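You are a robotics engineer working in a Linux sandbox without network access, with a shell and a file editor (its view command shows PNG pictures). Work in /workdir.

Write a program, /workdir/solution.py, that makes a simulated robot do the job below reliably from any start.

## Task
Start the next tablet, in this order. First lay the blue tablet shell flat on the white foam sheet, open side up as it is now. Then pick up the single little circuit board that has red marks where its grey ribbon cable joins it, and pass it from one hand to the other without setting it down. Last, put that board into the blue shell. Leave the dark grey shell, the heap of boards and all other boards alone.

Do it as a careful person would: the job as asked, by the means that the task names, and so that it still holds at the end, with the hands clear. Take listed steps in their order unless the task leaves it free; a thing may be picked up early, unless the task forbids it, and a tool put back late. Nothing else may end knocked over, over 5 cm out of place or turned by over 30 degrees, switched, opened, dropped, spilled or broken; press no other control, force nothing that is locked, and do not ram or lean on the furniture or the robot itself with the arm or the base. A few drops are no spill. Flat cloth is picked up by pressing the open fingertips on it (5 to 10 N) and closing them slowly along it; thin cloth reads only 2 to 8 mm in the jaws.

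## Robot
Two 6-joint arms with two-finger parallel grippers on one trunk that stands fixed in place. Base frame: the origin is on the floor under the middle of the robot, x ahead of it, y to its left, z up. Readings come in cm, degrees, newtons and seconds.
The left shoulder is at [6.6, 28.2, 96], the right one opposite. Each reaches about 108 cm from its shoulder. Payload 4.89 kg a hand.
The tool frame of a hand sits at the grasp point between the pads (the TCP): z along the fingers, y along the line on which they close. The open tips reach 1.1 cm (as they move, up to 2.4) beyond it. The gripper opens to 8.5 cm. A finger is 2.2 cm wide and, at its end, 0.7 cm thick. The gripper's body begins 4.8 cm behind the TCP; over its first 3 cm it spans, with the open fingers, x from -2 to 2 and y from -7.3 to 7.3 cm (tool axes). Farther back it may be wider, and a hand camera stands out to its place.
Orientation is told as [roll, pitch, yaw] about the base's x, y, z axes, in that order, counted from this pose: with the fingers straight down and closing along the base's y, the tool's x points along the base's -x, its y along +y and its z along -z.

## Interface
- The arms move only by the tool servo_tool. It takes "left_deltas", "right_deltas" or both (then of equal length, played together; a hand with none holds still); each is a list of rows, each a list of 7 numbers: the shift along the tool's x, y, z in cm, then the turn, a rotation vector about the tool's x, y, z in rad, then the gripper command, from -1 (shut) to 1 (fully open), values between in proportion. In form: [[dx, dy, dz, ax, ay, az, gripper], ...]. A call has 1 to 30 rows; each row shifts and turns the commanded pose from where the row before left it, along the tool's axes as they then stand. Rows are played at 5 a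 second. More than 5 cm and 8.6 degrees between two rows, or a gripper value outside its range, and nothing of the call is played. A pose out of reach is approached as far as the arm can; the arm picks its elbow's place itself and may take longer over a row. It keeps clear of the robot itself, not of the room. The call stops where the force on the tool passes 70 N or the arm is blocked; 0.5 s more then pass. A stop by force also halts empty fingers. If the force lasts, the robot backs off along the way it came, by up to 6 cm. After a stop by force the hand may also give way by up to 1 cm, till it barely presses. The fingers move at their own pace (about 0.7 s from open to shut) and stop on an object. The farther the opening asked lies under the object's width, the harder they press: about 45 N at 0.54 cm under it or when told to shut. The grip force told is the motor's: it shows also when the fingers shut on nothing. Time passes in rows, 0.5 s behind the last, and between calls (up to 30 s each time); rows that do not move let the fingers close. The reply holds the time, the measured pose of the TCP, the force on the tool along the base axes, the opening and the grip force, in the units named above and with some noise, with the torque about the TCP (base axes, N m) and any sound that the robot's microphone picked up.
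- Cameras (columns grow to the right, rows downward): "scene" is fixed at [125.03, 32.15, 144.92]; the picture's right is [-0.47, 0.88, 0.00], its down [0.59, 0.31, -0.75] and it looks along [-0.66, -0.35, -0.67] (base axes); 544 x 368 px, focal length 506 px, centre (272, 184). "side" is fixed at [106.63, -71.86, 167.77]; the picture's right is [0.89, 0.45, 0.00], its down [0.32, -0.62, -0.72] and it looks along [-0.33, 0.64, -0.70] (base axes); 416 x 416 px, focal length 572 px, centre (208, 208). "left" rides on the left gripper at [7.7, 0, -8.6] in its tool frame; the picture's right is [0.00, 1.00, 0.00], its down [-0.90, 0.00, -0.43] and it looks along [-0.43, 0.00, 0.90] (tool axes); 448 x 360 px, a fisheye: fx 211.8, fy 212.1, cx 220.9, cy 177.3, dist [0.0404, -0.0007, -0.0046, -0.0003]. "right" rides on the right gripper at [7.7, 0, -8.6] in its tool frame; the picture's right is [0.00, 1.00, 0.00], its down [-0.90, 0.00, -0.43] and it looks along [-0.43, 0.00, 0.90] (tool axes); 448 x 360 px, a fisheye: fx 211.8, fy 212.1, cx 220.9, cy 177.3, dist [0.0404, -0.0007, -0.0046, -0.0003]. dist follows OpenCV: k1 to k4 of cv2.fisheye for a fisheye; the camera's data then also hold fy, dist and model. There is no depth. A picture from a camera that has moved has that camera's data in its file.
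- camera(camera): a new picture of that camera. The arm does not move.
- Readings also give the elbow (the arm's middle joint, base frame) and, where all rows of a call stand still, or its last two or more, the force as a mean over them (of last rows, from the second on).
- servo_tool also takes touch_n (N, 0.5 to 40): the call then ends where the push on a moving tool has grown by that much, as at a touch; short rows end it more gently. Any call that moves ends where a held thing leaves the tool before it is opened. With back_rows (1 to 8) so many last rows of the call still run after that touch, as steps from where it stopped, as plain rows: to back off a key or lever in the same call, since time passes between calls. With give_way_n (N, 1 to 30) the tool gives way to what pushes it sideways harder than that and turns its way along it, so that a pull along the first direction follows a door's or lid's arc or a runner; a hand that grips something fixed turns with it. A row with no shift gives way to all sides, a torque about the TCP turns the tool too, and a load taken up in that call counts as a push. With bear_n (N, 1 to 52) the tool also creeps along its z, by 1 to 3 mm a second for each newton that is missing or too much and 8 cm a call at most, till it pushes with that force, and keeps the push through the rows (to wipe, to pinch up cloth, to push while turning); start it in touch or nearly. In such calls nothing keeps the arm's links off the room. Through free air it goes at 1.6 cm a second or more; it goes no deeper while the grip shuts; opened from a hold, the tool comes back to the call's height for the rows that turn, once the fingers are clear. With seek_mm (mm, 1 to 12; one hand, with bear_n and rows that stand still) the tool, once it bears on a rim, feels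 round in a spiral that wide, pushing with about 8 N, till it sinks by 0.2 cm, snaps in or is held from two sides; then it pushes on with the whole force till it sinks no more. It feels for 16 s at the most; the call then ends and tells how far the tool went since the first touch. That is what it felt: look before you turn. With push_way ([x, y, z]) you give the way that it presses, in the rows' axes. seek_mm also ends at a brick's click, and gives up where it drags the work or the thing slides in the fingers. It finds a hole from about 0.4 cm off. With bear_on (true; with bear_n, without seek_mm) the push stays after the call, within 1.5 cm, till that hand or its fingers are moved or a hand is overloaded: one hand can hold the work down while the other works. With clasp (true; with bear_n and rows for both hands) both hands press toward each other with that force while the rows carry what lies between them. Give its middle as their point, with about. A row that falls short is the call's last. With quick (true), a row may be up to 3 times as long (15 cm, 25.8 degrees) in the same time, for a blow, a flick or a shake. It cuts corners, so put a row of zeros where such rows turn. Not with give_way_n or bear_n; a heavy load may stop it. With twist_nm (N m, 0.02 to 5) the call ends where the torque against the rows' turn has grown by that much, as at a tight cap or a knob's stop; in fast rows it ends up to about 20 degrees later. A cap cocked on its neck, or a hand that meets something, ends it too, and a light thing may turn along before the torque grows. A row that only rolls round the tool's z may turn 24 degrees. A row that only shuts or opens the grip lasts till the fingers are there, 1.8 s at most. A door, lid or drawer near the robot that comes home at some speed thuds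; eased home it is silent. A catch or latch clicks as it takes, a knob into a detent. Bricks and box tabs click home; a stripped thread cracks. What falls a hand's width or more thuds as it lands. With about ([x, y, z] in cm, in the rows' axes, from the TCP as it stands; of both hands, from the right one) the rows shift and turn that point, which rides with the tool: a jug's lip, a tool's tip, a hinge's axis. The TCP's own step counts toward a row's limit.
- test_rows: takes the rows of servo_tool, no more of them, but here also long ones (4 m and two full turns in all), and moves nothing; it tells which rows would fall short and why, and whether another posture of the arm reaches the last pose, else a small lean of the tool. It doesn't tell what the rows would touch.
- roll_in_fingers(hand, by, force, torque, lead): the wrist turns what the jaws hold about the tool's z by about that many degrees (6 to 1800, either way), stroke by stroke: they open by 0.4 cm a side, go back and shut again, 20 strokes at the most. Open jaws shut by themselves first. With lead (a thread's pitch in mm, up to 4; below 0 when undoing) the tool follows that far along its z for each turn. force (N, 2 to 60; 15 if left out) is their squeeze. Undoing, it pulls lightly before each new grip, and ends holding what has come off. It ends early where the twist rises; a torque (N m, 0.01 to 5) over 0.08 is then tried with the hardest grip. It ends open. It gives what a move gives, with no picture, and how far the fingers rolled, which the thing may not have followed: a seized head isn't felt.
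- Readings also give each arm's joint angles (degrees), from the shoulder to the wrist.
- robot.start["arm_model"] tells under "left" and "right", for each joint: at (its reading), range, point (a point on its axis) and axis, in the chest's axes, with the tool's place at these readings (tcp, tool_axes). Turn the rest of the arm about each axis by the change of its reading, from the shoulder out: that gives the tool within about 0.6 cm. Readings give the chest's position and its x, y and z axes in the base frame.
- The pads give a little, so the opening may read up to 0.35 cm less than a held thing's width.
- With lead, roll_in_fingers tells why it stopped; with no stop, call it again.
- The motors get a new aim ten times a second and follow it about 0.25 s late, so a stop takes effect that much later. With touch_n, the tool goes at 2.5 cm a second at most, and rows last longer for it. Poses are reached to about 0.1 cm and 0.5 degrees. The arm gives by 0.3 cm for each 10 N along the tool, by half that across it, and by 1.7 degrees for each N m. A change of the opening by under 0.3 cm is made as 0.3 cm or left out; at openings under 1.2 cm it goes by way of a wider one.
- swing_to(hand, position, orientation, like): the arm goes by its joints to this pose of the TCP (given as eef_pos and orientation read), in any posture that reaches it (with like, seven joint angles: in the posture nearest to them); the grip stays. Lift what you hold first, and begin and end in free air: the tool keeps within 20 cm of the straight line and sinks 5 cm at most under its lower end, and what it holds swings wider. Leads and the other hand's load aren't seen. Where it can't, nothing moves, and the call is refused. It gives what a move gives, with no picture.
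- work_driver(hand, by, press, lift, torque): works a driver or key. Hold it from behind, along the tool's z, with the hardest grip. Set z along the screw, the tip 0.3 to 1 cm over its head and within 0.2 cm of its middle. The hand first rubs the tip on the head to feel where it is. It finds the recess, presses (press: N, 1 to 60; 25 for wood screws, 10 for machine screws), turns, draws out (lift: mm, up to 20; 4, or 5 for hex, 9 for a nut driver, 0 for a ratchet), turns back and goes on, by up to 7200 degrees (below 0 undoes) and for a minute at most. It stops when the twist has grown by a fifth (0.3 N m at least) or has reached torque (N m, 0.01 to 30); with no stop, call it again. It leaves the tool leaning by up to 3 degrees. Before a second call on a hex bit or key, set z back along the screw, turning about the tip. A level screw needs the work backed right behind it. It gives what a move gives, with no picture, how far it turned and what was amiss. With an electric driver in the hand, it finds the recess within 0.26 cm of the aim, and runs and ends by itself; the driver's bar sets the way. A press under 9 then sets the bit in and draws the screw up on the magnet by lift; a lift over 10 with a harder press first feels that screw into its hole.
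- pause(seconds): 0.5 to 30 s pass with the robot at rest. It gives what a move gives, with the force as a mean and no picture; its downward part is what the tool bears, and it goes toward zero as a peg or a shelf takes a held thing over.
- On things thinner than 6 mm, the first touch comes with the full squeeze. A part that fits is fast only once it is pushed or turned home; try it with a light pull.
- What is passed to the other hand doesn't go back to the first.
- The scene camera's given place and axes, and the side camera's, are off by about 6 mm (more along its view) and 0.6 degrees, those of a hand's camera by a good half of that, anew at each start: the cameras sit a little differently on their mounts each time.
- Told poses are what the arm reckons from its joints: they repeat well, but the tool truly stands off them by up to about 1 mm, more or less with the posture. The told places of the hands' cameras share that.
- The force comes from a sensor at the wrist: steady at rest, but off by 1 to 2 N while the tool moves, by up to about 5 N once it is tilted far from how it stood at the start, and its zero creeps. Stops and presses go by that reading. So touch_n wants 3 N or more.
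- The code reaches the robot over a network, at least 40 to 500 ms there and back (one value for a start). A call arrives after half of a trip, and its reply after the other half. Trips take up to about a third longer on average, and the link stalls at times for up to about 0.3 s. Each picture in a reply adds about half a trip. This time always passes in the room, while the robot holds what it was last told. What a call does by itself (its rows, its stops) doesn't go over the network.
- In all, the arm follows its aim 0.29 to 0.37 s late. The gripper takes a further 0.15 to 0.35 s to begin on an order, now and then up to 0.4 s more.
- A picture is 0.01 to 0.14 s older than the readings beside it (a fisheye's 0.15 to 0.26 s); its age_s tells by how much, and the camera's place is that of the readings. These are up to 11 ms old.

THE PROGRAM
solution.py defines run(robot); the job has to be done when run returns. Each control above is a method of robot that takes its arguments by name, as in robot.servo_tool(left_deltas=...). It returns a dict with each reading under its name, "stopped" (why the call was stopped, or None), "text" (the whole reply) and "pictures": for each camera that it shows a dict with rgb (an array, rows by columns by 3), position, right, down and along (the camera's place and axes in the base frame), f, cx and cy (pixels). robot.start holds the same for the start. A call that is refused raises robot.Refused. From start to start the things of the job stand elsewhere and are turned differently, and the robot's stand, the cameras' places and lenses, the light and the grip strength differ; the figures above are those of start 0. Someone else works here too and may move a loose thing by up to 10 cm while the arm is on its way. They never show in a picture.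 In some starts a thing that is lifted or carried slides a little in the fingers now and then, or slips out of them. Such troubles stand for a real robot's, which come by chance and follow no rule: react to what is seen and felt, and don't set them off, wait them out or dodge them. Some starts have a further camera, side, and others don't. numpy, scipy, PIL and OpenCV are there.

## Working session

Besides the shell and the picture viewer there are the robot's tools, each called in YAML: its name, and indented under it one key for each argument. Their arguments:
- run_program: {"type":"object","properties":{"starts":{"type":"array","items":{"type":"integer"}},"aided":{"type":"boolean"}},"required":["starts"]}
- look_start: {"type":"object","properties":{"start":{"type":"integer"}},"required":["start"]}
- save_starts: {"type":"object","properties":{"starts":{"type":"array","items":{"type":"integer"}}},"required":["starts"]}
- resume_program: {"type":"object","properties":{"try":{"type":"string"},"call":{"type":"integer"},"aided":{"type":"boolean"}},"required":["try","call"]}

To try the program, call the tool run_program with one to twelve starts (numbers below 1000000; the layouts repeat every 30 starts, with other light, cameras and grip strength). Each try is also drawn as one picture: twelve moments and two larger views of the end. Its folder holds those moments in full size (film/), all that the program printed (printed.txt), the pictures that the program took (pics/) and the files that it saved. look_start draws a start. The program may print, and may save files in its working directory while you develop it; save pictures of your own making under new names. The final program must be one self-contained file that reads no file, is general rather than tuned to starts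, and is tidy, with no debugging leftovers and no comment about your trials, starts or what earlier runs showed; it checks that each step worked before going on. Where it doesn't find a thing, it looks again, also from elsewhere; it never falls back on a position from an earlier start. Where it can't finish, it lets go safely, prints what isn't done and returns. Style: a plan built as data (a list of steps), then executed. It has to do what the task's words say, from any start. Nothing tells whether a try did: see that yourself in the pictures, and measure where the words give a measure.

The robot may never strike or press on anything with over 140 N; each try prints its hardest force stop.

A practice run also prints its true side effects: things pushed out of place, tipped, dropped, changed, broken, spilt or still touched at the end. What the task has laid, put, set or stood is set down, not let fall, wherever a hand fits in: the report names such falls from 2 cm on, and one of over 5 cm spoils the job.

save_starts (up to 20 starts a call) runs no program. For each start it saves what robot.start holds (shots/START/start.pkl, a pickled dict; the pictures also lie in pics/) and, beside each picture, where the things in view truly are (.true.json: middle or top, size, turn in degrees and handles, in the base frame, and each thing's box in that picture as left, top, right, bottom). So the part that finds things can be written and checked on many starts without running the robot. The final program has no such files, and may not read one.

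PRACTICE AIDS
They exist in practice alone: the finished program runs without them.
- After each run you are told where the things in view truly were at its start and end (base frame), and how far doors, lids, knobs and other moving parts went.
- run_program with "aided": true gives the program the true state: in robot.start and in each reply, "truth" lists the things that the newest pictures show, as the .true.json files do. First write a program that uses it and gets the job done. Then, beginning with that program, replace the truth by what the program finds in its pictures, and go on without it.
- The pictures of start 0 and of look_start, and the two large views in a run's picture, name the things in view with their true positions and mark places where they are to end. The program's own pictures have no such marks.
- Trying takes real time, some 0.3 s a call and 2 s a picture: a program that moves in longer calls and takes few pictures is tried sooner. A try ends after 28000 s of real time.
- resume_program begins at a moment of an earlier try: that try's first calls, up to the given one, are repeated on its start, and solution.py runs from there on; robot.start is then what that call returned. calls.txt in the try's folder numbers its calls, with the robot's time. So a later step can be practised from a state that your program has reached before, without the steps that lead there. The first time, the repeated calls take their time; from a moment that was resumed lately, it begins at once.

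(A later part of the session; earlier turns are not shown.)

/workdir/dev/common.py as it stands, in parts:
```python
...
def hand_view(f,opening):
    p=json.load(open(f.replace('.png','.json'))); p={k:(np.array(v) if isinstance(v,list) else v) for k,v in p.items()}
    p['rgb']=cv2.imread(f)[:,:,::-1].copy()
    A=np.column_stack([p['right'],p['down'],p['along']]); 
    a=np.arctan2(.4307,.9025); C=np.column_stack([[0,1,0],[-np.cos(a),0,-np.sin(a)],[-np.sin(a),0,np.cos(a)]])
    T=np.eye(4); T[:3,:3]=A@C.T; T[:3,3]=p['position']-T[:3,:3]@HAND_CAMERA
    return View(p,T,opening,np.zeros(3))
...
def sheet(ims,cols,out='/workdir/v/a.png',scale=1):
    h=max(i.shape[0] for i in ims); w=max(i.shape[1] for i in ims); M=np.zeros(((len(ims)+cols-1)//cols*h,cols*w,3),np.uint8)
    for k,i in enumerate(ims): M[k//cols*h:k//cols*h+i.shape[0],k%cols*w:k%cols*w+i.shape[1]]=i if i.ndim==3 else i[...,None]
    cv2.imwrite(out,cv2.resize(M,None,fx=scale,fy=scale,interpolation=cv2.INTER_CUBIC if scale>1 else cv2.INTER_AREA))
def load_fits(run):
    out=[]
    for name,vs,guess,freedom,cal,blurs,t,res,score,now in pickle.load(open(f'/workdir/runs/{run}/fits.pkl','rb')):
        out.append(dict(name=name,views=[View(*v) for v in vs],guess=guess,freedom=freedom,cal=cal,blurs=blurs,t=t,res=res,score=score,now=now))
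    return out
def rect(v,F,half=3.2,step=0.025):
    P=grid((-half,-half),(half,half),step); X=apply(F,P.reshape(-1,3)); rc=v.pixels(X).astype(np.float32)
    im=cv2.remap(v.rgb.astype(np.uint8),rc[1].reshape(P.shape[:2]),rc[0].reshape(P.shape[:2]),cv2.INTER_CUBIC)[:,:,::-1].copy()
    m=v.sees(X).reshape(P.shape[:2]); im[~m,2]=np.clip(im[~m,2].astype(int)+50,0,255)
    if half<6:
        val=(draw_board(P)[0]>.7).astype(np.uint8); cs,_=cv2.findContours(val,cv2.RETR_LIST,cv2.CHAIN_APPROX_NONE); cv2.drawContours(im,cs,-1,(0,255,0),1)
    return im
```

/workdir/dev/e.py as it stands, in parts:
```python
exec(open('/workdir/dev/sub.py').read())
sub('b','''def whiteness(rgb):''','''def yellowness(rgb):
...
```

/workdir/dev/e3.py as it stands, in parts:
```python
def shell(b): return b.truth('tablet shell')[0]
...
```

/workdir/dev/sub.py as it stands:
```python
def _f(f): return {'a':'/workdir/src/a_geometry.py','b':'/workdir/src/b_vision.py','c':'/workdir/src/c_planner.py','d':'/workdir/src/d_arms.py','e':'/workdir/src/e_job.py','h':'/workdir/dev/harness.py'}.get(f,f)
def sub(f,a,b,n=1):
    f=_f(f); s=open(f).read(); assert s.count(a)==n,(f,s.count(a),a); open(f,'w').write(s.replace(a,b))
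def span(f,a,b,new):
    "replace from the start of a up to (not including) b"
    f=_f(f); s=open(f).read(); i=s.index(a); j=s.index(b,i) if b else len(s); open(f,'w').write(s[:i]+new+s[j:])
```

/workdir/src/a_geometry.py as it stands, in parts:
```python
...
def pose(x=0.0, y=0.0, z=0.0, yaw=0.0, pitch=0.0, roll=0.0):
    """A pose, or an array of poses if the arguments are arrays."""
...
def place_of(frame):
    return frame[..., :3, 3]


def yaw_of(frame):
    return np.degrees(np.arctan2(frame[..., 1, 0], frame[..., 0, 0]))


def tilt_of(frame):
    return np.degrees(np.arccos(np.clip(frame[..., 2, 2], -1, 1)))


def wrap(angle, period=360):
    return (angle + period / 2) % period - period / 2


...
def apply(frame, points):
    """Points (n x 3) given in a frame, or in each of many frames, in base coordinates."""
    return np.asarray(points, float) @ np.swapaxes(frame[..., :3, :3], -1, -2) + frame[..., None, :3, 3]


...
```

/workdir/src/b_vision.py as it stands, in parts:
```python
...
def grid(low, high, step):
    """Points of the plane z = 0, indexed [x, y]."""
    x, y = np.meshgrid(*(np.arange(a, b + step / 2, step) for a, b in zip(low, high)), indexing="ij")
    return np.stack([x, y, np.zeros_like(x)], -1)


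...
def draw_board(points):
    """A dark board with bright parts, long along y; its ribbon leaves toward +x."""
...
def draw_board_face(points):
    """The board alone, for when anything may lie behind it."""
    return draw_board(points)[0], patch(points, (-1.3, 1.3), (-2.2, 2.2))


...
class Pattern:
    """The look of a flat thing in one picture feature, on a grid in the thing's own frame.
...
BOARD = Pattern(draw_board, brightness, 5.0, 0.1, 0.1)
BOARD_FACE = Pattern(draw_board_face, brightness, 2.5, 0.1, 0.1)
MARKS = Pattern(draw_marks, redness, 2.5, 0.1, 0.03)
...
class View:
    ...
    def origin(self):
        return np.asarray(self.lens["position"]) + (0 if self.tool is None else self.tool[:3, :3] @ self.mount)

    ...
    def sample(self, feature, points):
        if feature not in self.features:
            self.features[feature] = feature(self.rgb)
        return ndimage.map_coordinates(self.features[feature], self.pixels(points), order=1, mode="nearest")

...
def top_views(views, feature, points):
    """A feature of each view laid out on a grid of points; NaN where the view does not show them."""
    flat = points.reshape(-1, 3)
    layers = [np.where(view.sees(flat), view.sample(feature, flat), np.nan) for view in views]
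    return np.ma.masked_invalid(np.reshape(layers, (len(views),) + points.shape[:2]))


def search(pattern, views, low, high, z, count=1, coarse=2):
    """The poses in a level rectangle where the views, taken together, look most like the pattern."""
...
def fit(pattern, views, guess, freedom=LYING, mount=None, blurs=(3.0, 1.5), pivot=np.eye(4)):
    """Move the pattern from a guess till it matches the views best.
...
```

View /workdir/v/a.png

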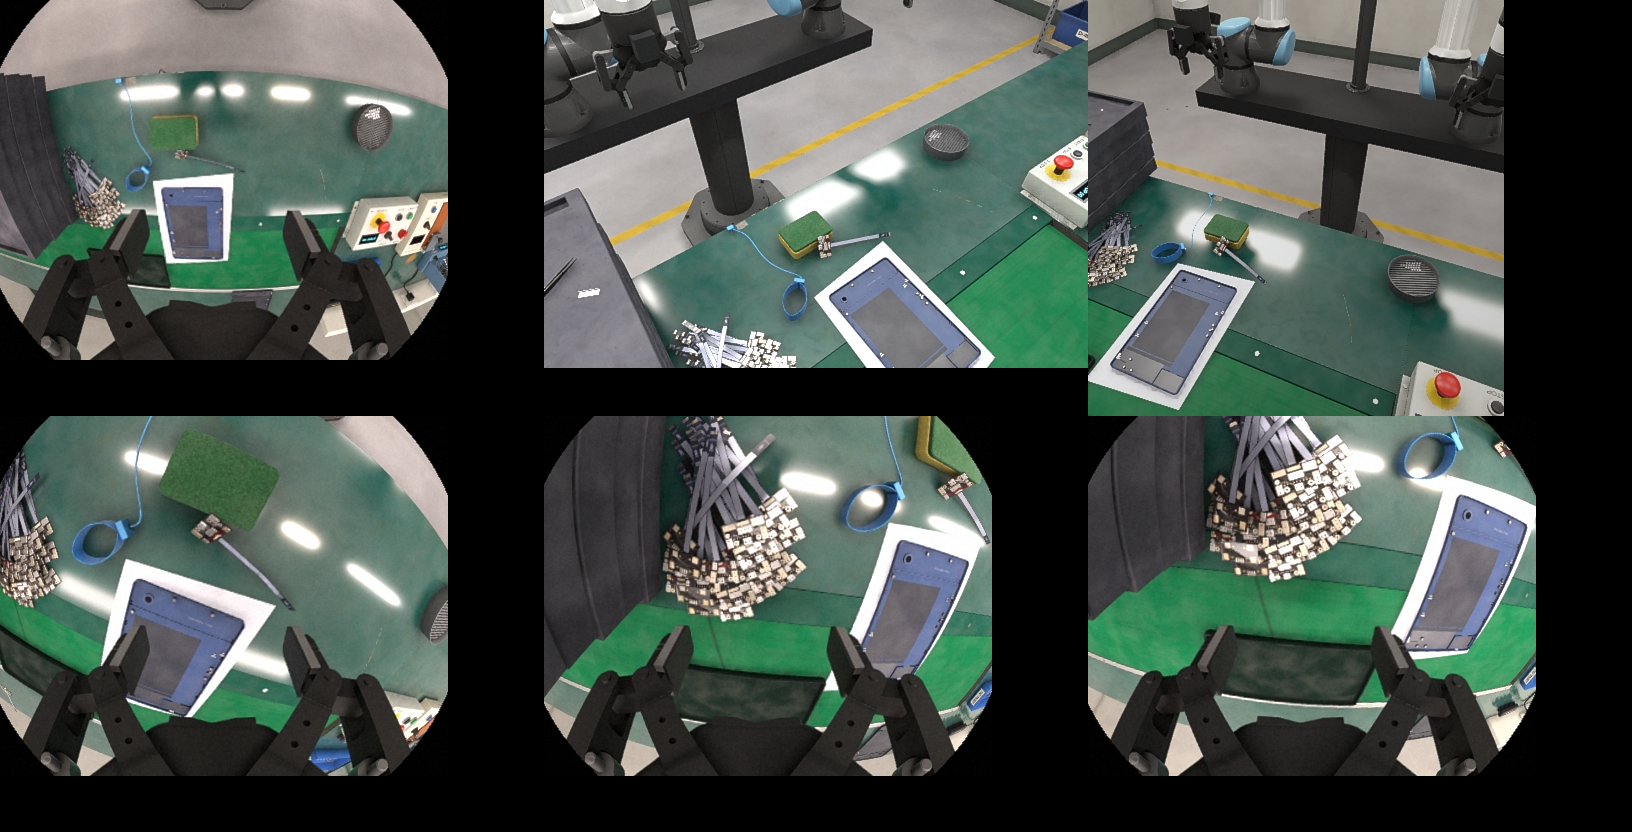

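```bash
cd /workdir
cat > dev/t8.py <<'EOF'
exec(open('/workdir/dev/common.py').read())
import re
def mounts(run):
    m=re.findall(r"'mount', array\(\[(.*?)\]",open(f'/workdir/runs/{run}/log.txt').read()); return [np.array(eval(x)) for x in m[:2]]
d='/workdir/runs/016_start21/pics/'; M=mounts('016_start21'); print(M)
for f,spot in (('099',(76.8,-9.1)),('102',(86,-33)),('104',(91,-32)),('120',(92,-33)),('122',(83,-29))):
    v=hand_view(d+f+'_right.png',8.5); v.mount=M[0]; spot=np.array(spot)
    for z in (76.5,78,79.5):
        g=search(BOARD,[v],spot-7,spot+7,z,coarse=1)[0]; r=fit(BOARD,[v],g)
        m=fit(MARKS,[v],r.pose,(0.2,0.2,0,0,0,0),blurs=(1.5,))
        print(f,z,place_of(r.pose),'%.0f %.2f marks %.2f'%(yaw_of(r.pose),r.score,m.score),end=' | ')
    print()
# BOARD vs BOARD_FACE on recorded single-view refits and two-view measures
E={'B':[],'F':[]}
for run in sorted(os.listdir('/workdir/runs')):
    if not run.startswith(('013','016')): continue
    try: F=load_fits(run)
    except Exception as e: continue
    for f in F:
        if f['name']!='BOARD' or f['cal'] or f['t'] is None: continue
        o=[]
        for k,P in (('B',BOARD),('F',BOARD_FACE)):
            fr=f['freedom'] if len(f['views'])==1 else (2,2,1.5,15,15,15)
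            r=fit(P,f['views'],f['guess'],fr,blurs=(5,3,1.5)); e=[*(place_of(r.pose)-f['t']['centre']),wrap(yaw_of(r.pose)-f['t']['yaw']),tilt_of(r.pose)-(f['t'].get('tilt') or 0),r.score]
            E[k].append(e+[len(f['views']),f['t']['centre'][2]]); o.append(np.array(e))
        if len(f['views'])>1: print(run,f['t']['centre'],f['t'].get('tilt'),*o)
for k in E:
    e=np.array(E[k])
    for name,s in (('sponge',(e[:,6]==1)&(e[:,7]>79)),('low',(e[:,6]==1)&(e[:,7]<79))):
        print(k,name,s.sum(),'mean',e[s,:6].mean(0),'sd',e[s,:6].std(0),'max',np.abs(e[s,:5]).max(0),'minscore %.2f'%e[s,5].min())
EOF
python3 dev/t8.py
```

```text
[array([ 0.11,  0.33, -0.62]), array([-0.06,  0.19,  0.3 ])]
099 76.5 [ 84.01 -15.12  76.5 ] 176 0.31 marks -0.08 | 099 78 [ 83.28 -14.68  78.  ] -178 0.31 marks -0.04 | 099 79.5 [82.4  -2.41 79.5 ] 20 0.30 marks 0.38 | 
102 76.5 [ 87.72 -33.42  76.5 ] -155 0.49 marks 0.06 | 102 78 [ 87.42 -33.22  78.  ] -155 0.50 marks 0.04 | 102 79.5 [ 88.74 -31.94  79.5 ] -142 0.43 marks 0.04 | 
104 76.5 [ 87.41 -33.31  76.5 ] -156 0.53 marks -0.01 | 104 78 [ 87.38 -33.16  78.  ] -157 0.52 marks -0.01 | 104 79.5 [ 88.96 -31.87  79.5 ] -144 0.43 marks 0.10 | 
120 76.5 [ 87.28 -33.11  76.5 ] -156 0.59 marks -0.02 | 120 78 [ 87.38 -33.07  78.  ] -157 0.60 marks -0.03 | 120 79.5 [ 86.63 -31.56  79.5 ] 179 0.46 marks 0.10 | 
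122 76.5 [ 87.94 -33.69  76.5 ] -155 0.51 marks -0.13 | 122 78 [ 87.44 -33.25  78.  ] -156 0.53 marks -0.16 | 122 79.5 [ 86.91 -32.83  79.5 ] -153 0.46 marks -0.07 | 
013_start11 [72.0, -15.9, 79.4] 0 [ 0.08 -0.1   0.05 -0.27  1.31  0.94] [ 0.07 -0.1   0.05 -0.31  2.87  0.93]
016_start19 [86.2, -8.9, 76.5] 2 [-0.   -0.1  -0.03 -0.27  0.66  0.94] [-0.01 -0.09 -0.03 -0.35  0.05  0.92]
016_start19 [66.6, -11.2, 76.2] 0 [ 0.07 -0.08 -0.02 -0.03  7.23  0.9 ] [ 0.08 -0.07 -0.01  0.11  4.71  0.92]
016_start19 [66.4, -22.5, 79.5] 2 [-0.03 -0.17  0.05  0.15  3.3   0.93] [-0.03 -0.16  0.1   0.19  4.53  0.91]
016_start20 [84.1, -4.6, 76.8] 15 [ 0.11 -0.07  0.1   0.93  6.84  0.62] [ 0.1  -0.06  0.1   0.75  2.99  0.94]
016_start20 [84.1, -4.6, 76.8] 15 [ 0.12 -0.05  0.27 -0.87  9.15  0.63] [ 0.09 -0.03  0.32  0.75  4.18  0.94]
016_start20 [84.1, -4.6, 76.8] 15 [ 0.11 -0.03  0.14  0.1   2.87  0.62] [ 0.09 -0.03  0.18  0.81  4.18  0.94]
016_start20 [84.1, -4.6, 76.8] 15 [ 0.13 -0.06 -0.04  0.23  6.3   0.62] [ 0.13 -0.05 -0.05  0.16  2.02  0.93]
016_start20 [84.1, -4.6, 76.8] 15 [ 0.1  -0.04  0.12  0.44  6.84  0.63] [ 0.09 -0.03  0.12  0.74  3.36  0.94]
016_start20 [71.0, -5.6, 79.4] 0 [ 0.16 -0.09 -0.05 -0.13  4.56  0.92] [ 0.15 -0.09  0.06  0.06  5.23  0.92]
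016_start20 [84.9, -4.3, 77.1] 0 [ 0.1  -0.09  0.12  0.34  7.78  0.78] [ 0.09 -0.08  0.21 -0.52  3.21  0.92]
016_start20 [71.3, -6.5, 79.4] 0 [ 0.19 -0.    0.04 -0.52  3.63  0.92] [ 0.18  0.    0.13 -0.4   4.41  0.9 ]
016_start23 [79.3, -9.0, 76.8] 15 [ 0.15  0.09 -0.16 -4.17  0.01  0.55] [0.1  0.13 0.17 1.88 8.92 0.92]
016_start23 [79.3, -9.0, 76.8] 15 [ 0.18  0.14 -0.26 -2.81 -4.89  0.56] [ 0.13  0.15 -0.02  0.75  5.23  0.93]
016_start23 [79.3, -9.0, 76.8] 15 [ 0.15  0.13 -0.22 -0.27  3.81  0.56] [0.12 0.15 0.01 0.73 5.63 0.92]
016_start23 [79.3, -9.0, 76.8] 15 [ 0.17  0.15 -0.25 -2.76 -3.37  0.57] [ 0.12  0.16 -0.01  0.75  5.33  0.93]
016_start23 [79.3, -9.0, 76.8] 15 [ 0.18  0.1  -0.29 -3.36 -3.93  0.56] [ 0.14  0.13 -0.04 -2.38 -6.67  0.9 ]
016_start23 [79.3, -9.0, 76.8] 15 [ 0.14  0.13 -0.21 -0.43  3.44  0.57] [0.11 0.15 0.04 0.91 5.93 0.93]
016_start23 [79.3, -9.0, 76.8] 15 [ 0.15  0.13 -0.3  -1.94 -7.46  0.56] [0.1  0.14 0.01 0.75 5.87 0.93]
016_start23 [79.3, -9.0, 76.8] 15 [ 0.18  0.09 -0.34 -4.2   0.68  0.56] [ 0.13  0.12 -0.01  1.    5.56  0.92]
B sponge 44 mean [ 0.   -0.    0.1  -0.4  -0.09  0.91] sd [0.11 0.11 0.02 0.47 0.42 0.02] max [0.22 0.21 0.1  1.37 2.  ] minscore 0.86
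B low 23 mean [ 0.04 -0.06  0.11 -0.37 -0.99  0.88] sd [0.11 0.09 0.09 0.41 4.04 0.1 ] max [ 0.2   0.18  0.19  1.46 10.84] minscore 0.56
F sponge 44 mean [-0.    0.01  0.1  -0.22 -0.09  0.89] sd [0.11 0.1  0.02 0.38 0.42 0.03] max [0.21 0.23 0.1  1.04 2.  ] minscore 0.82
F low 23 mean [ 0.04 -0.06  0.11 -0.37 -0.99  0.9 ] sd [0.1  0.09 0.09 0.7  4.04 0.03] max [ 0.2   0.19  0.19  2.02 10.84] minscore 0.79
```

```bash
cd /workdir && cat > dev/t8.py <<'EOF'
exec(open('/workdir/dev/common.py').read())
import re
def mounts(run):
    m=re.findall(r"'mount', array\(\[(.*?)\]",open(f'/workdir/runs/{run}/log.txt').read()); return [np.array(eval(x)) for x in m[:2]]
LEAN=Pattern(lambda p: draw_board(p*(1,1.4,1)),brightness,5.0,0.1,0.1)
LEANF=Pattern(lambda p: draw_board_face(p*(1,1.4,1)),brightness,2.5,0.1,0.1)
for run,true in (('016_start21',(76.8,-9.8)),('016_start22',(71.8,-15)),('016_start24',(76.8,-9.7)),('016_start23',(79.3,-9))):
    M=mounts(run); fs=[f for f in sorted(glob.glob(f'/workdir/runs/{run}/pics/*_right.png'))[-14:]]
    n=0
    for f in fs:
        v=hand_view(f,8.5); v.mount=M[0]; c=v.origin()
        if c[2]>102 or np.linalg.norm(c[:2]-true)>12 or n>0: continue
        n+=1; spot=np.array(true)+1; z=78
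        for name,P in (('B',BOARD),('F',BOARD_FACE),('L',LEAN),('LF',LEANF)):
            t0=time.time(); G=search(P,[v],spot-7,spot+7,z,count=3,coarse=1); t1=time.time()-t0
            o=[]
            for g in G:
                r=max((fit(BOARD_FACE,[v],g@pose(roll=ro),(1,1,0,10,10,15)) for ro in (0,40,-40)),key=score_of)
                m=fit(MARKS,[v],r.pose,(0.1,0.1,0,0,0,0),blurs=(1.5,))
                o.append('%s %.0f t%.0f %.2f m%.2f'%((place_of(r.pose)[:2]-true).round(1),yaw_of(r.pose),tilt_of(r.pose),r.score,m.score))
            print(run[-2:],name,'%.1fs'%t1,' | '.join(o))
EOF
python3 dev/t8.py
```

```text
21 B 0.2s [ 5.6 -3. ] 173 t35 0.17 m0.04 | [4.9 7.8] 178 t12 0.17 m-0.01 | [-5.5  8. ] -172 t72 0.04 m0.45
21 F 0.1s [ 8.5 -4. ] 2 t56 0.50 m-0.18 | [-0.3 -0.6] -101 t45 0.50 m0.13 | [-0.2  4.3] -106 t38 0.46 m-0.08
21 L 0.2s [ 5.7 -3.1] 173 t37 0.17 m0.04 | [7.7 4.1] -0 t24 0.18 m0.29 | [-5.5  8.1] 174 t50 0.11 m0.16
21 LF 0.1s [-0.3 -0.6] -101 t45 0.50 m0.11 | [-0.9  1.4] 74 t74 0.68 m0.15 | [0.1 3.8] -103 t55 0.48 m-0.18
22 B 0.2s [-0.1 -0. ] 75 t47 0.82 m0.87 | [ 7.2 -2.8] 171 t37 0.31 m-0.22 | [6.7 6.7] 30 t60 0.11 m-0.01
22 F 0.1s [-0.1 -0. ] 75 t47 0.82 m0.87 | [ 1.3 -1.4] -129 t20 0.64 m0.19 | [-1.6  1.7] 68 t7 0.58 m0.12
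22 L 0.1s [ 7.2 -2.9] 171 t37 0.31 m-0.20 | [6.4 8.7] 8 t37 0.13 m0.00 | [6.9 4.8] 9 t26 0.11 m0.02
22 LF 0.1s [ 1.3 -1.4] -129 t19 0.64 m0.19 | [-0.3 -0.8] -138 t25 0.58 m0.13 | [-1.9  2. ] -22 t42 0.61 m0.13
24 B 0.2s [-1.8  6.9] -7 t32 0.09 m-0.18 | [ 6.9 -5. ] -172 t46 0.18 m0.08 | [6.  7.7] 2 t23 0.10 m0.07
24 F 0.1s [3.6 6.2] -100 t38 0.57 m-0.20 | [-0.  -0.7] -102 t48 0.54 m-0.00 | [-0.  -2.9] 168 t16 0.46 m-0.28
24 L 0.2s [0.1 0.1] 74 t46 0.83 m0.91 | [ 7.2 -1.6] 4 t31 0.16 m-0.07 | [-2.6  5.7] 174 t45 0.10 m-0.18
24 LF 0.1s [0.1 0.1] 74 t46 0.83 m0.91 | [-1.4 -1. ] -47 t57 0.55 m0.05 | [3.8 5.9] -102 t22 0.57 m-0.19
23 B 0.2s [7.7 6.5] -146 t27 0.55 m0.06 | [ 0.4 -1.4] 17 t49 0.46 m0.22 | [-0.4  6.2] 18 t59 0.06 m0.02
23 F 0.1s [0.1 0.2] 45 t29 0.87 m0.87 | [4.6 6.3] -151 t34 0.60 m-0.25 | [7.6 6.6] -152 t22 0.56 m0.04
23 L 0.1s [ 0.4 -1.4] 17 t48 0.46 m0.30 | [7.7 6.5] -146 t27 0.55 m0.05 | [0.9 7.2] -26 t22 0.29 m-0.19
23 LF 0.1s [4.9 6.6] -152 t34 0.60 m-0.27 | [0.1 0.2] 45 t28 0.89 m0.88 | [2. 4.] -87 t55 0.56 m0.30
```

```bash
cd /workdir && cat > dev/t8.py <<'EOF'
exec(open('/workdir/dev/common.py').read())
import re
def mounts(run):
    m=re.findall(r"'mount', array\(\[(.*?)\]",open(f'/workdir/runs/{run}/log.txt').read()); return [np.array(eval(x)) for x in m[:2]]
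MID=pose(x=0.7)
for run,true in (('016_start21',(76.8,-9.8)),('016_start22',(71.8,-15)),('016_start24',(76.8,-9.7)),('016_start23',(79.3,-9))):
    M=mounts(run); fs=[f for f in sorted(glob.glob(f'/workdir/runs/{run}/pics/*_right.png'))[-14:]]
    n=0
    for f in fs:
        v=hand_view(f,8.5); v.mount=M[0]; c=v.origin()
        if c[2]>102 or n>3: continue
        n+=1; near=np.linalg.norm(c[:2]-true)<12; spot=np.array(true)+1 if near else c[:2]+(-3,0); z=78
        G=search(MARKS,[v],spot-7,spot+7,z,count=2,coarse=1)
        o=[]; t0=time.time()
        for g in G:
            rs=[fit(BOARD_FACE,[v],g@MID@pose(yaw=t,roll=ro)@np.linalg.inv(MID),(1,1,0,15,10,15)) for ro in (0,40,-40) for t in (0,180)]
            r=max(rs,key=score_of)
            m=fit(MARKS,[v],r.pose,(0.1,0.1,0,0,0,0),blurs=(1.5,))
            o.append('%s %.0f t%.0f %s m%.2f'%((place_of(r.pose)[:2]-true).round(1),yaw_of(r.pose),tilt_of(r.pose),np.array([x.score for x in rs]),m.score))
        print(run[-2:],near,'%.1fs'%(time.time()-t0),' | '.join(o))
EOF
python3 dev/t8.py
```

```text
21 True 0.4s [0.1 1.8] -118 t5 [0.3  0.29 0.29 0.2  0.21 0.27] m0.60 | [-0.7  0.4] 166 t60 [0.06 0.25 0.11 0.32 0.09 0.32] m-0.02
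21 False 0.5s [ 15.3 -25.7] -164 t23 [0.59 0.23 0.59 0.18 0.62 0.27] m0.61 | [ 15.3 -25.7] -164 t22 [0.42 0.59 0.22 0.59 0.37 0.62] m0.62
21 True 0.5s [-0.5 -1.1] 68 t51 [0.3  0.3  0.54 0.36 0.39 0.5 ] m0.21 | [-0.1  0.2] 67 t46 [0.35 0.04 0.38 0.74 0.4  0.13] m0.85
21 True 0.5s [0.2 2. ] -119 t5 [0.34 0.32 0.32 0.23 0.22 0.31] m0.53 | [1.  3.3] 175 t39 [0.28 0.27 0.35 0.33 0.08 0.31] m0.41
22 False 0.5s [ 15.3 -25.6] -163 t40 [0.5  0.17 0.51 0.09 0.36 0.28] m0.59 | [ 15.3 -25.6] -163 t40 [0.13 0.5  0.09 0.51 0.28 0.36] m0.59
22 False 0.5s [ 15.8 -11.4] 6 t45 [ 0.01  0.1  -0.06  0.23  0.17  0.16] m-0.01 | [ 15.7 -14.8] 18 t52 [-0.15  0.23  0.01  0.09 -0.05  0.25] m0.26
22 False 0.4s [ 15.3 -25.7] -164 t37 [0.43 0.33 0.49 0.17 0.26 0.33] m0.63 | [ 15.  -17.9] 58 t36 [0.41 0.43 0.44 0.26 0.43 0.5 ] m0.27
22 False 0.5s [14.9 -3.5] 177 t52 [0.23 0.27 0.15 0.31 0.27 0.29] m0.22 | [14.8  2.9] -175 t68 [0.24 0.32 0.25 0.06 0.14 0.36] m0.23
24 False 0.5s [ 15.5 -25.8] -164 t18 [0.59 0.43 0.59 0.39 0.57 0.28] m0.68 | [ 15.5 -25.8] -164 t18 [0.43 0.59 0.42 0.59 0.36 0.57] m0.68
24 False 0.5s [  1.8 -22.2] -111 t4 [0.38 0.24 0.22 0.24 0.29 0.36] m0.45 | [  2.2 -25.2] -47 t8 [0.48 0.1  0.2  0.11 0.35 0.35] m0.47
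24 True 0.5s [0.1 0.1] 73 t45 [0.47 0.13 0.43 0.83 0.48 0.79] m0.91 | [-0.9  0.2] -178 t53 [0.25 0.38 0.28 0.18 0.16 0.41] m0.08
24 False 0.4s [ 15.6 -25.8] -164 t14 [0.57 0.22 0.58 0.21 0.57 0.29] m0.66 | [ 18.5 -30.2] 167 t13 [0.66 0.38 0.45 0.3  0.66 0.32] m0.65
23 True 0.4s [0.1 0.2] 46 t30 [0.88 0.46 0.8  0.47 0.87 0.46] m0.88 | [4.9 4.6] -32 t4 [0.29 0.16 0.28 0.15 0.25 0.13] m0.57
23 False 0.5s [ -2.3 -30.7] -48 t16 [0.29 0.3  0.31 0.35 0.16 0.36] m0.34 | [ -0.5 -21.5] 144 t27 [0.26 0.3  0.18 0.25 0.03 0.29] m0.28
23 False 0.5s [  8.  -26.4] -162 t47 [0.54 0.43 0.63 0.22 0.14 0.36] m0.65 | [ -0.6 -20.7] -23 t56 [0.3  0.03 0.34 0.35 0.4  0.17] m0.55
23 False 0.5s [ -6.  -27.1] 130 t44 [0.19 0.25 0.39 0.14 0.11 0.42] m0.23 | [  2.7 -18.2] -56 t36 [0.03 0.39 0.35 0.38 0.42 0.38] m0.38
```

```bash
cd /workdir && cat > dev/t9.py <<'EOF'
exec(open('/workdir/dev/common.py').read())
d='/workdir/runs/016_start21/pics/'; M=np.array([ 0.11,  0.33, -0.62]); ims=[]
for f,F in (('099',pose(76.8,-9.8,77.95,74,0,45)),('102',pose(76.8,-9.8,77.95,74,0,45)),('102',pose(92.1,-35.5,78,-164)),('104',pose(92.1,-35.5,78,-164))):
    v=hand_view(d+f+'_right.png',8.5); v.mount=M
    r=fit(BOARD_FACE,[v],F,(1,1,0,15,10,15)); print(f,place_of(r.pose),yaw_of(r.pose),tilt_of(r.pose),r.score,v.origin())
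    ims.append(rect(v,r.pose,3.2,0.02))
    P=grid((-3.2,-3.2),(3.2,3.2),0.02); x=v.sample(redness,apply(r.pose,P.reshape(-1,3))).reshape(P.shape[:2]); ims.append(np.uint8(np.clip(x*400+60,0,255)))
sheet(ims,4)
EOF
python3 dev/t9.py
```

```text
099 [76.68 -9.68 78.1 ] 72.19357696196411 46.49938351119821 0.7381105646375671 [ 73.47 -10.07  98.78]
102 [76.77 -9.62 78.03] 75.09922978547708 44.64438385714441 0.7969253478752661 [ 83.85 -31.68  98.92]
102 [ 92.08 -35.68  78.  ] -170.57563794771588 14.500049682965962 0.4765808634410702 [ 83.85 -31.68  98.92]
104 [ 92.09 -35.53  78.  ] -163.44536876394835 34.02952817538019 0.6013093865064064 [ 87.48 -31.9   98.48]
```

View /workdir/v/a.png

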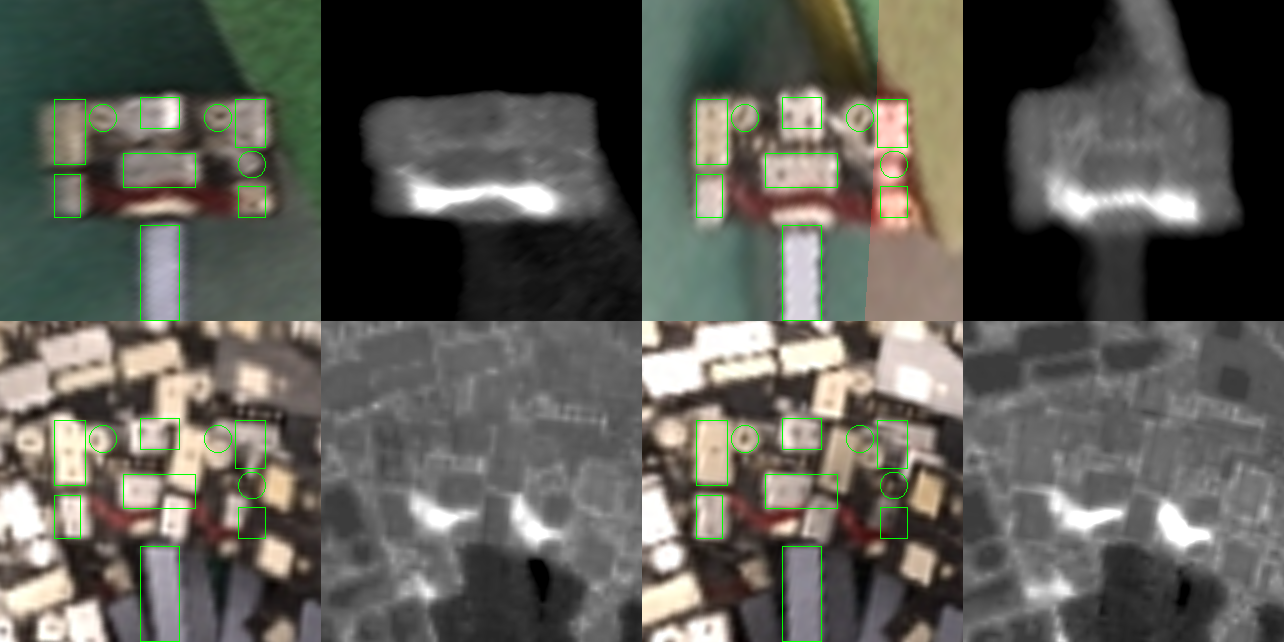

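```bash
cd /workdir
cat >> src/b_vision.py <<'EOF'

def best_fit(pattern, views, guesses, freedom, count=4):
    """Fit the pattern from those of many guesses that correlate best with the views."""
    used = pattern.weights > 0
    used[1::2] = used[:, 1::2] = False
    values = ndimage.gaussian_filter(pattern.values, 2)[used]
    points = apply(guesses, pattern.points[used])
    scores = 0
    for view in views:
        pictures = view.sample(pattern.feature, points.reshape(-1, 3)).reshape(len(guesses), -1)
        scores += pictures @ (values - values.mean()) / np.hypot(pictures.std(1), pattern.contrast)
    return max((fit(pattern, views, guess, freedom) for guess in guesses[np.argsort(-scores)[:count]]), key=score_of)


ATTITUDES = pose(0, 0, 0, *np.meshgrid(np.arange(0, 360, 10), (-25, 0, 25), (-45, -25, 0, 25, 45))).reshape(-1, 4, 4)


def marked_board(views, spot, heights, freedom=(1.0, 1.0, 0, 10.0, 10.0, 10.0)):
    """The board around the reddest place near a spot, however it leans; None if there is none."""
    guesses = []
    for z in heights:
        points = grid(spot[:2] - 7, spot[:2] + 7, 0.1) + [0, 0, z]
        red = np.maximum(top_views(views, redness, points).filled(0), 0).mean(0)
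        middle = points.reshape(-1, 3)[np.argmax(ndimage.gaussian_filter(red ** 3, 12))]
        guesses.append(pose(*middle) @ ATTITUDES @ pose(x=-0.72))
    board = best_fit(BOARD_FACE, views, np.concatenate(guesses), freedom)
    marks = fit(MARKS, views, board.pose, (0.1, 0.1, 0, 0, 0, 0), blurs=(1.5,))
    return board if min(board.score, marks.score) > 0.6 else None

EOF
cat > dev/t8.py <<'EOF'
exec(open('/workdir/dev/common.py').read())
import re
def mounts(run):
    m=re.findall(r"'mount', array\(\[(.*?)\]",open(f'/workdir/runs/{run}/log.txt').read()); return [np.array(eval(x)) for x in m[:2]]
H=(76.4,77.4,78.5,79.5)
def show(r,true): return 'None' if r is None else '%s %.0f t%.0f %.2f'%((place_of(r.pose)-true).round(1),yaw_of(r.pose),tilt_of(r.pose),r.score)
for run,true in (('016_start21',(76.8,-9.8,77.8)),('016_start22',(71.8,-15,77.8)),('016_start24',(76.8,-9.7,77.8)),('016_start23',(79.3,-9,76.8))):
    M=mounts(run); fs=[f for f in sorted(glob.glob(f'/workdir/runs/{run}/pics/*_right.png'))[-20:]]
    o=[]
    for f in fs:
        v=hand_view(f,8.5); v.mount=M[0]; c=v.origin()
        if c[2]>102 or np.linalg.norm(c[:2]-true[:2])>12 or len(o)>3: continue
        t0=time.time(); o.append(show(marked_board([v],np.array(true)+1,H),true))
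    print(run[-2:],'%.1fs'%(time.time()-t0),' | '.join(o))
for run in sorted(os.listdir('/workdir/runs')):
    if not run.startswith(('013','016','012')): continue
    try: F=load_fits(run)
    except Exception as e: continue
    o=[]
    for f in F:
        if f['name']!='BOARD' or f['t'] is None or len(f['views'])<2 or len(o)>3: continue
        true=np.array(f['t']['centre'])
        if len(f['views'])==4:
            v=f['views'][0]; v.mount=np.zeros(3); o.append('first '+show(marked_board([v],true+1,H),true))
        elif not f['cal']: o.append('t%s '%f['t'].get('tilt')+show(marked_board(f['views'],true+1,H,(1,1,1,10,10,10)),true))
    print(run,' | '.join(o))
EOF
python3 dev/t8.py
```

```text
21 0.6s [-0.2  0.2  0.9] 73 t47 0.83 | [ 0.   0.1 -0.5] 72 t45 0.79 | [-0.2  0.2  1.8] 75 t49 0.82 | [ 0.2  0.1 -0.9] 72 t44 0.75
22 0.3s [-0.1 -0.1  0.3] 49 t36 0.82
24 0.3s [ 0. -0.  1.] 75 t49 0.80 | [ 0.1  0.3 -0.6] 76 t56 0.79 | [ 0.1  0.3 -0.7] 77 t56 0.81 | [ 0.1  0.3 -0.7] 76 t54 0.78
23 0.3s [0.1 0.2 0.3] 44 t26 0.92 | [0.1 0.2 0.3] 44 t25 0.95 | [0.1 0.2 0.3] 44 t25 0.91 | [-0.2  0.2  1.4] 49 t37 0.90
012_start1 first [-0.5 -0.1  0.2] 89 t3 0.94 | t8 [-0.1 -0.1  0.2] 47 t44 0.83
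012_start2 first None
012_start3 first None
012_start4 first None
012_start5 first None
012_start6 first [ 0.3 -0.1 -1.2] 90 t9 0.94
013_start10 first [ 0.2 -0.1 -1.1] 90 t6 0.94
013_start11 first [ 0.4 -0.3  0.2] 90 t1 0.95 | t0 [ 0.1 -0.1  0.1] 86 t3 0.93
013_start12 first [ 0.4 -0.4  0.1] 90 t5 0.95
013_start13 first [-0.1  0.   0.1] 89 t3 0.94
013_start14 first None
013_start15 first [ 0.   0.  -0.2] 90 t6 0.96
013_start16 first [-0.  -0.4 -0.8] 91 t20 0.94
013_start17 first [-0.1 -0.1 -0.2] 90 t12 0.95
013_start18 first [-0.1 -0.  -0.2] 90 t8 0.94
013_start7 first [-0.1 -0.1  0.2] 89 t0 0.96
013_start8 first [ 0.1  0.  -0.3] 90 t3 0.95
013_start9 first [ 0.2 -0.1  0.1] 91 t5 0.95
016_start19 first [-0.2 -0.5 -0.2] 92 t18 0.95 | t2 [-0.  -0.1 -0. ] 30 t4 0.92 | t0 [ 0.1 -0.1  0. ] -2 t6 0.91 | t2 None
016_start20 first [ 0.4  0.2 -1.1] 90 t5 0.94 | t15 [ 0.1 -0.1  0.1] 44 t20 0.94 | t15 [ 0.1 -0.   0.3] 44 t22 0.94 | t15 [ 0.1 -0.   0.2] 44 t21 0.94
016_start21 first [ 0.2 -0.2 -0.9] 89 t3 0.95
016_start22 first [ 0.3  0.  -0.9] 90 t4 0.95
016_start23 first [ 0.2 -0.2 -1.1] 90 t9 0.95 | t15 [0.1 0.1 0.1] 44 t25 0.92 | t15 [ 0.1  0.2 -0.1] 43 t21 0.93 | t15 [ 0.1  0.1 -0. ] 43 t22 0.92
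016_start24 first [-0.3 -0.3  0.1] 89 t3 0.95
```

```bash
cd /workdir && cat > dev/t9.py <<'EOF'
exec(open('/workdir/dev/common.py').read())
ims=[]
for run in ('012_start2','012_start3','012_start5','013_start14','013_start7'):
    f=[f for f in load_fits(run) if f['name']=='BOARD' and len(f['views'])==4][0]; v=f['views'][0]; v.mount=np.zeros(3); spot=np.array(f['t']['centre'])
    P=grid(spot[:2]-7,spot[:2]+7,0.05)+[0,0,79.5]
    rgb=np.stack([top_views([v],(lambda im,k=k: im[...,k]),P)[0].filled(0) for k in (2,1,0)],-1)
    ims.append(np.uint8(rgb)); r=top_views([v],redness,P)[0].filled(0); ims.append(np.uint8(np.clip(r*300+30,0,255)))
    print(run,r.max(),fit(MARKS,[v],fit(BOARD,[v],pose(*spot,90)).pose,(0.1,0.1,0,0,0,0),blurs=(1.5,)).score)
sheet(ims[::2]+ims[1::2],5)
EOF
python3 dev/t9.py
```

```text
012_start2 0.55692804 0.8173570751199418
012_start3 0.5736279 0.8490834325543404
012_start5 0.7314884 0.8485426510289283
013_start14 0.4803493 0.8087183763346543
013_start7 0.60352015 0.888267888265482
```

View /workdir/v/a.png

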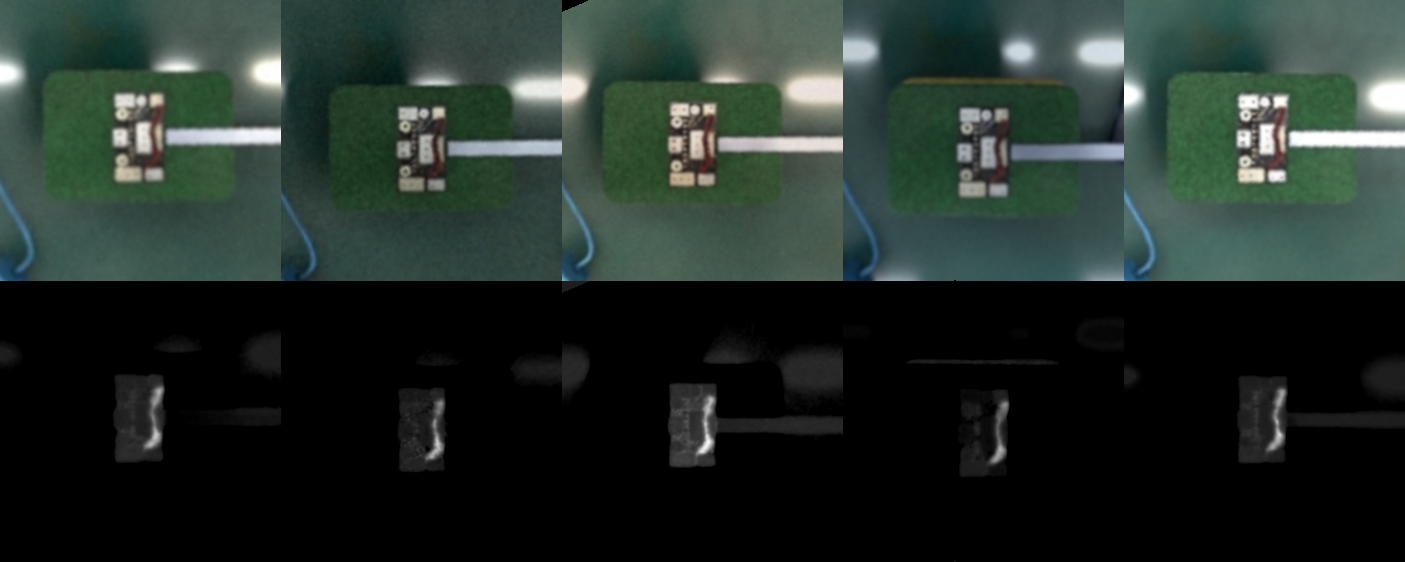

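```bash
cd /workdir && python3 - <<'EOF'
exec(open('/workdir/dev/sub.py').read())
sub('b','''ATTITUDES = pose(0, 0, 0, *np.meshgrid(np.arange(0, 360, 10), (-25, 0, 25), (-45, -25, 0, 25, 45))).reshape(-1, 4, 4)
''','''ATTITUDES = pose(0, 0, 0, *np.meshgrid(np.arange(0, 360, 10), (-25, 0, 25), (-45, -25, 0, 25, 45)))
AROUND_MARKS = (ATTITUDES.reshape(-1, 1, 4, 4) @ pose(-0.65, (-0.4, 0, 0.4, 0.8))).reshape(-1, 4, 4)
''')
sub('b','guesses.append(pose(*middle) @ ATTITUDES @ pose(x=-0.72))','guesses.append(pose(*middle) @ AROUND_MARKS)')
EOF
python3 dev/t8.py
```

```text
21 0.5s [-0.1  0.2 -0.4] 72 t44 0.84 | [-0.2  0.2  0.4] 73 t47 0.79 | [-0.1  0.2  0.3] 73 t46 0.85 | [ 0.1  0.1 -0.7] 72 t44 0.75
22 0.6s [-0.5  0.3 -0.6] 70 t40 0.82
24 0.8s [0.1 0.  0.5] 74 t47 0.81 | [ 0.1  0.2 -0.3] 73 t44 0.81 | [0.1 0.1 0.4] 74 t47 0.83 | [ 0.1  0.2 -0.3] 72 t44 0.81
23 0.7s [0.1 0.2 0.3] 44 t24 0.92 | [ 0.2  0.2 -0.4] 41 t1 0.94 | [0.1 0.2 0.3] 44 t24 0.91 | [0.1 0.1 0.3] 45 t27 0.92
012_start1 first [-0.5 -0.1  0.1] 89 t2 0.95 | t8 [-0.1 -0.1  0.2] 39 t9 0.89
012_start2 first [-0.2 -0.   0.1] 90 t5 0.94
012_start3 first [ 0.5  0.1 -0.5] 94 t23 0.96
012_start4 first [-0.1 -0.1 -0.9] 90 t5 0.95
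012_start5 first [ 0.4 -0.4 -0.9] 89 t6 0.95
012_start6 first [ 0.2 -0.1 -0.9] 89 t4 0.94
013_start10 first [ 0.1 -0.1 -0.9] 90 t2 0.95
013_start11 first [ 0.4 -0.3  0.1] 90 t5 0.95 | t0 [ 0.1 -0.1  0. ] 86 t3 0.93
013_start12 first [ 0.4 -0.4  0.1] 90 t5 0.95
013_start13 first [-0.1  0.   0.1] 89 t3 0.94
013_start14 first [0.6 0.  0.1] 90 t4 0.95
013_start15 first [ 0.   0.  -0.3] 92 t17 0.95
013_start16 first [ 0.  -0.4 -0.9] 90 t5 0.94
013_start17 first [-0.1 -0.1 -0.2] 90 t12 0.95
013_start18 first [-0.1 -0.1  0.1] 90 t6 0.94
013_start7 first [-0.1 -0.1  0.1] 89 t4 0.96
013_start8 first [-0.   0.   0.1] 90 t2 0.95
013_start9 first [ 0.2 -0.1  0.1] 91 t6 0.95
016_start19 first [-0.2 -0.5 -0.1] 92 t21 0.95 | t2 [-0.  -0.1 -0. ] 30 t2 0.92 | t0 [ 0.1 -0.1 -0. ] -2 t4 0.92 | t2 [-0.  -0.2  0.1] -22 t6 0.91
016_start20 first [ 0.4  0.2 -0.9] 90 t1 0.94 | t15 [ 0.1 -0.1  0.1] 44 t19 0.94 | t15 [ 0.1 -0.   0.3] 44 t22 0.94 | t15 [ 0.1 -0.   0.2] 44 t21 0.94
016_start21 first [ 0.2 -0.2 -0.9] 89 t3 0.95
016_start22 first [ 0.3  0.  -1. ] 90 t10 0.95
016_start23 first [ 0.2 -0.2 -0.9] 90 t5 0.95 | t15 [0.1 0.1 0.1] 44 t25 0.92 | t15 [0.1 0.2 0. ] 43 t21 0.93 | t15 [ 0.1  0.1 -0. ] 43 t22 0.92
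016_start24 first [-0.3 -0.3  0.1] 89 t3 0.95
```

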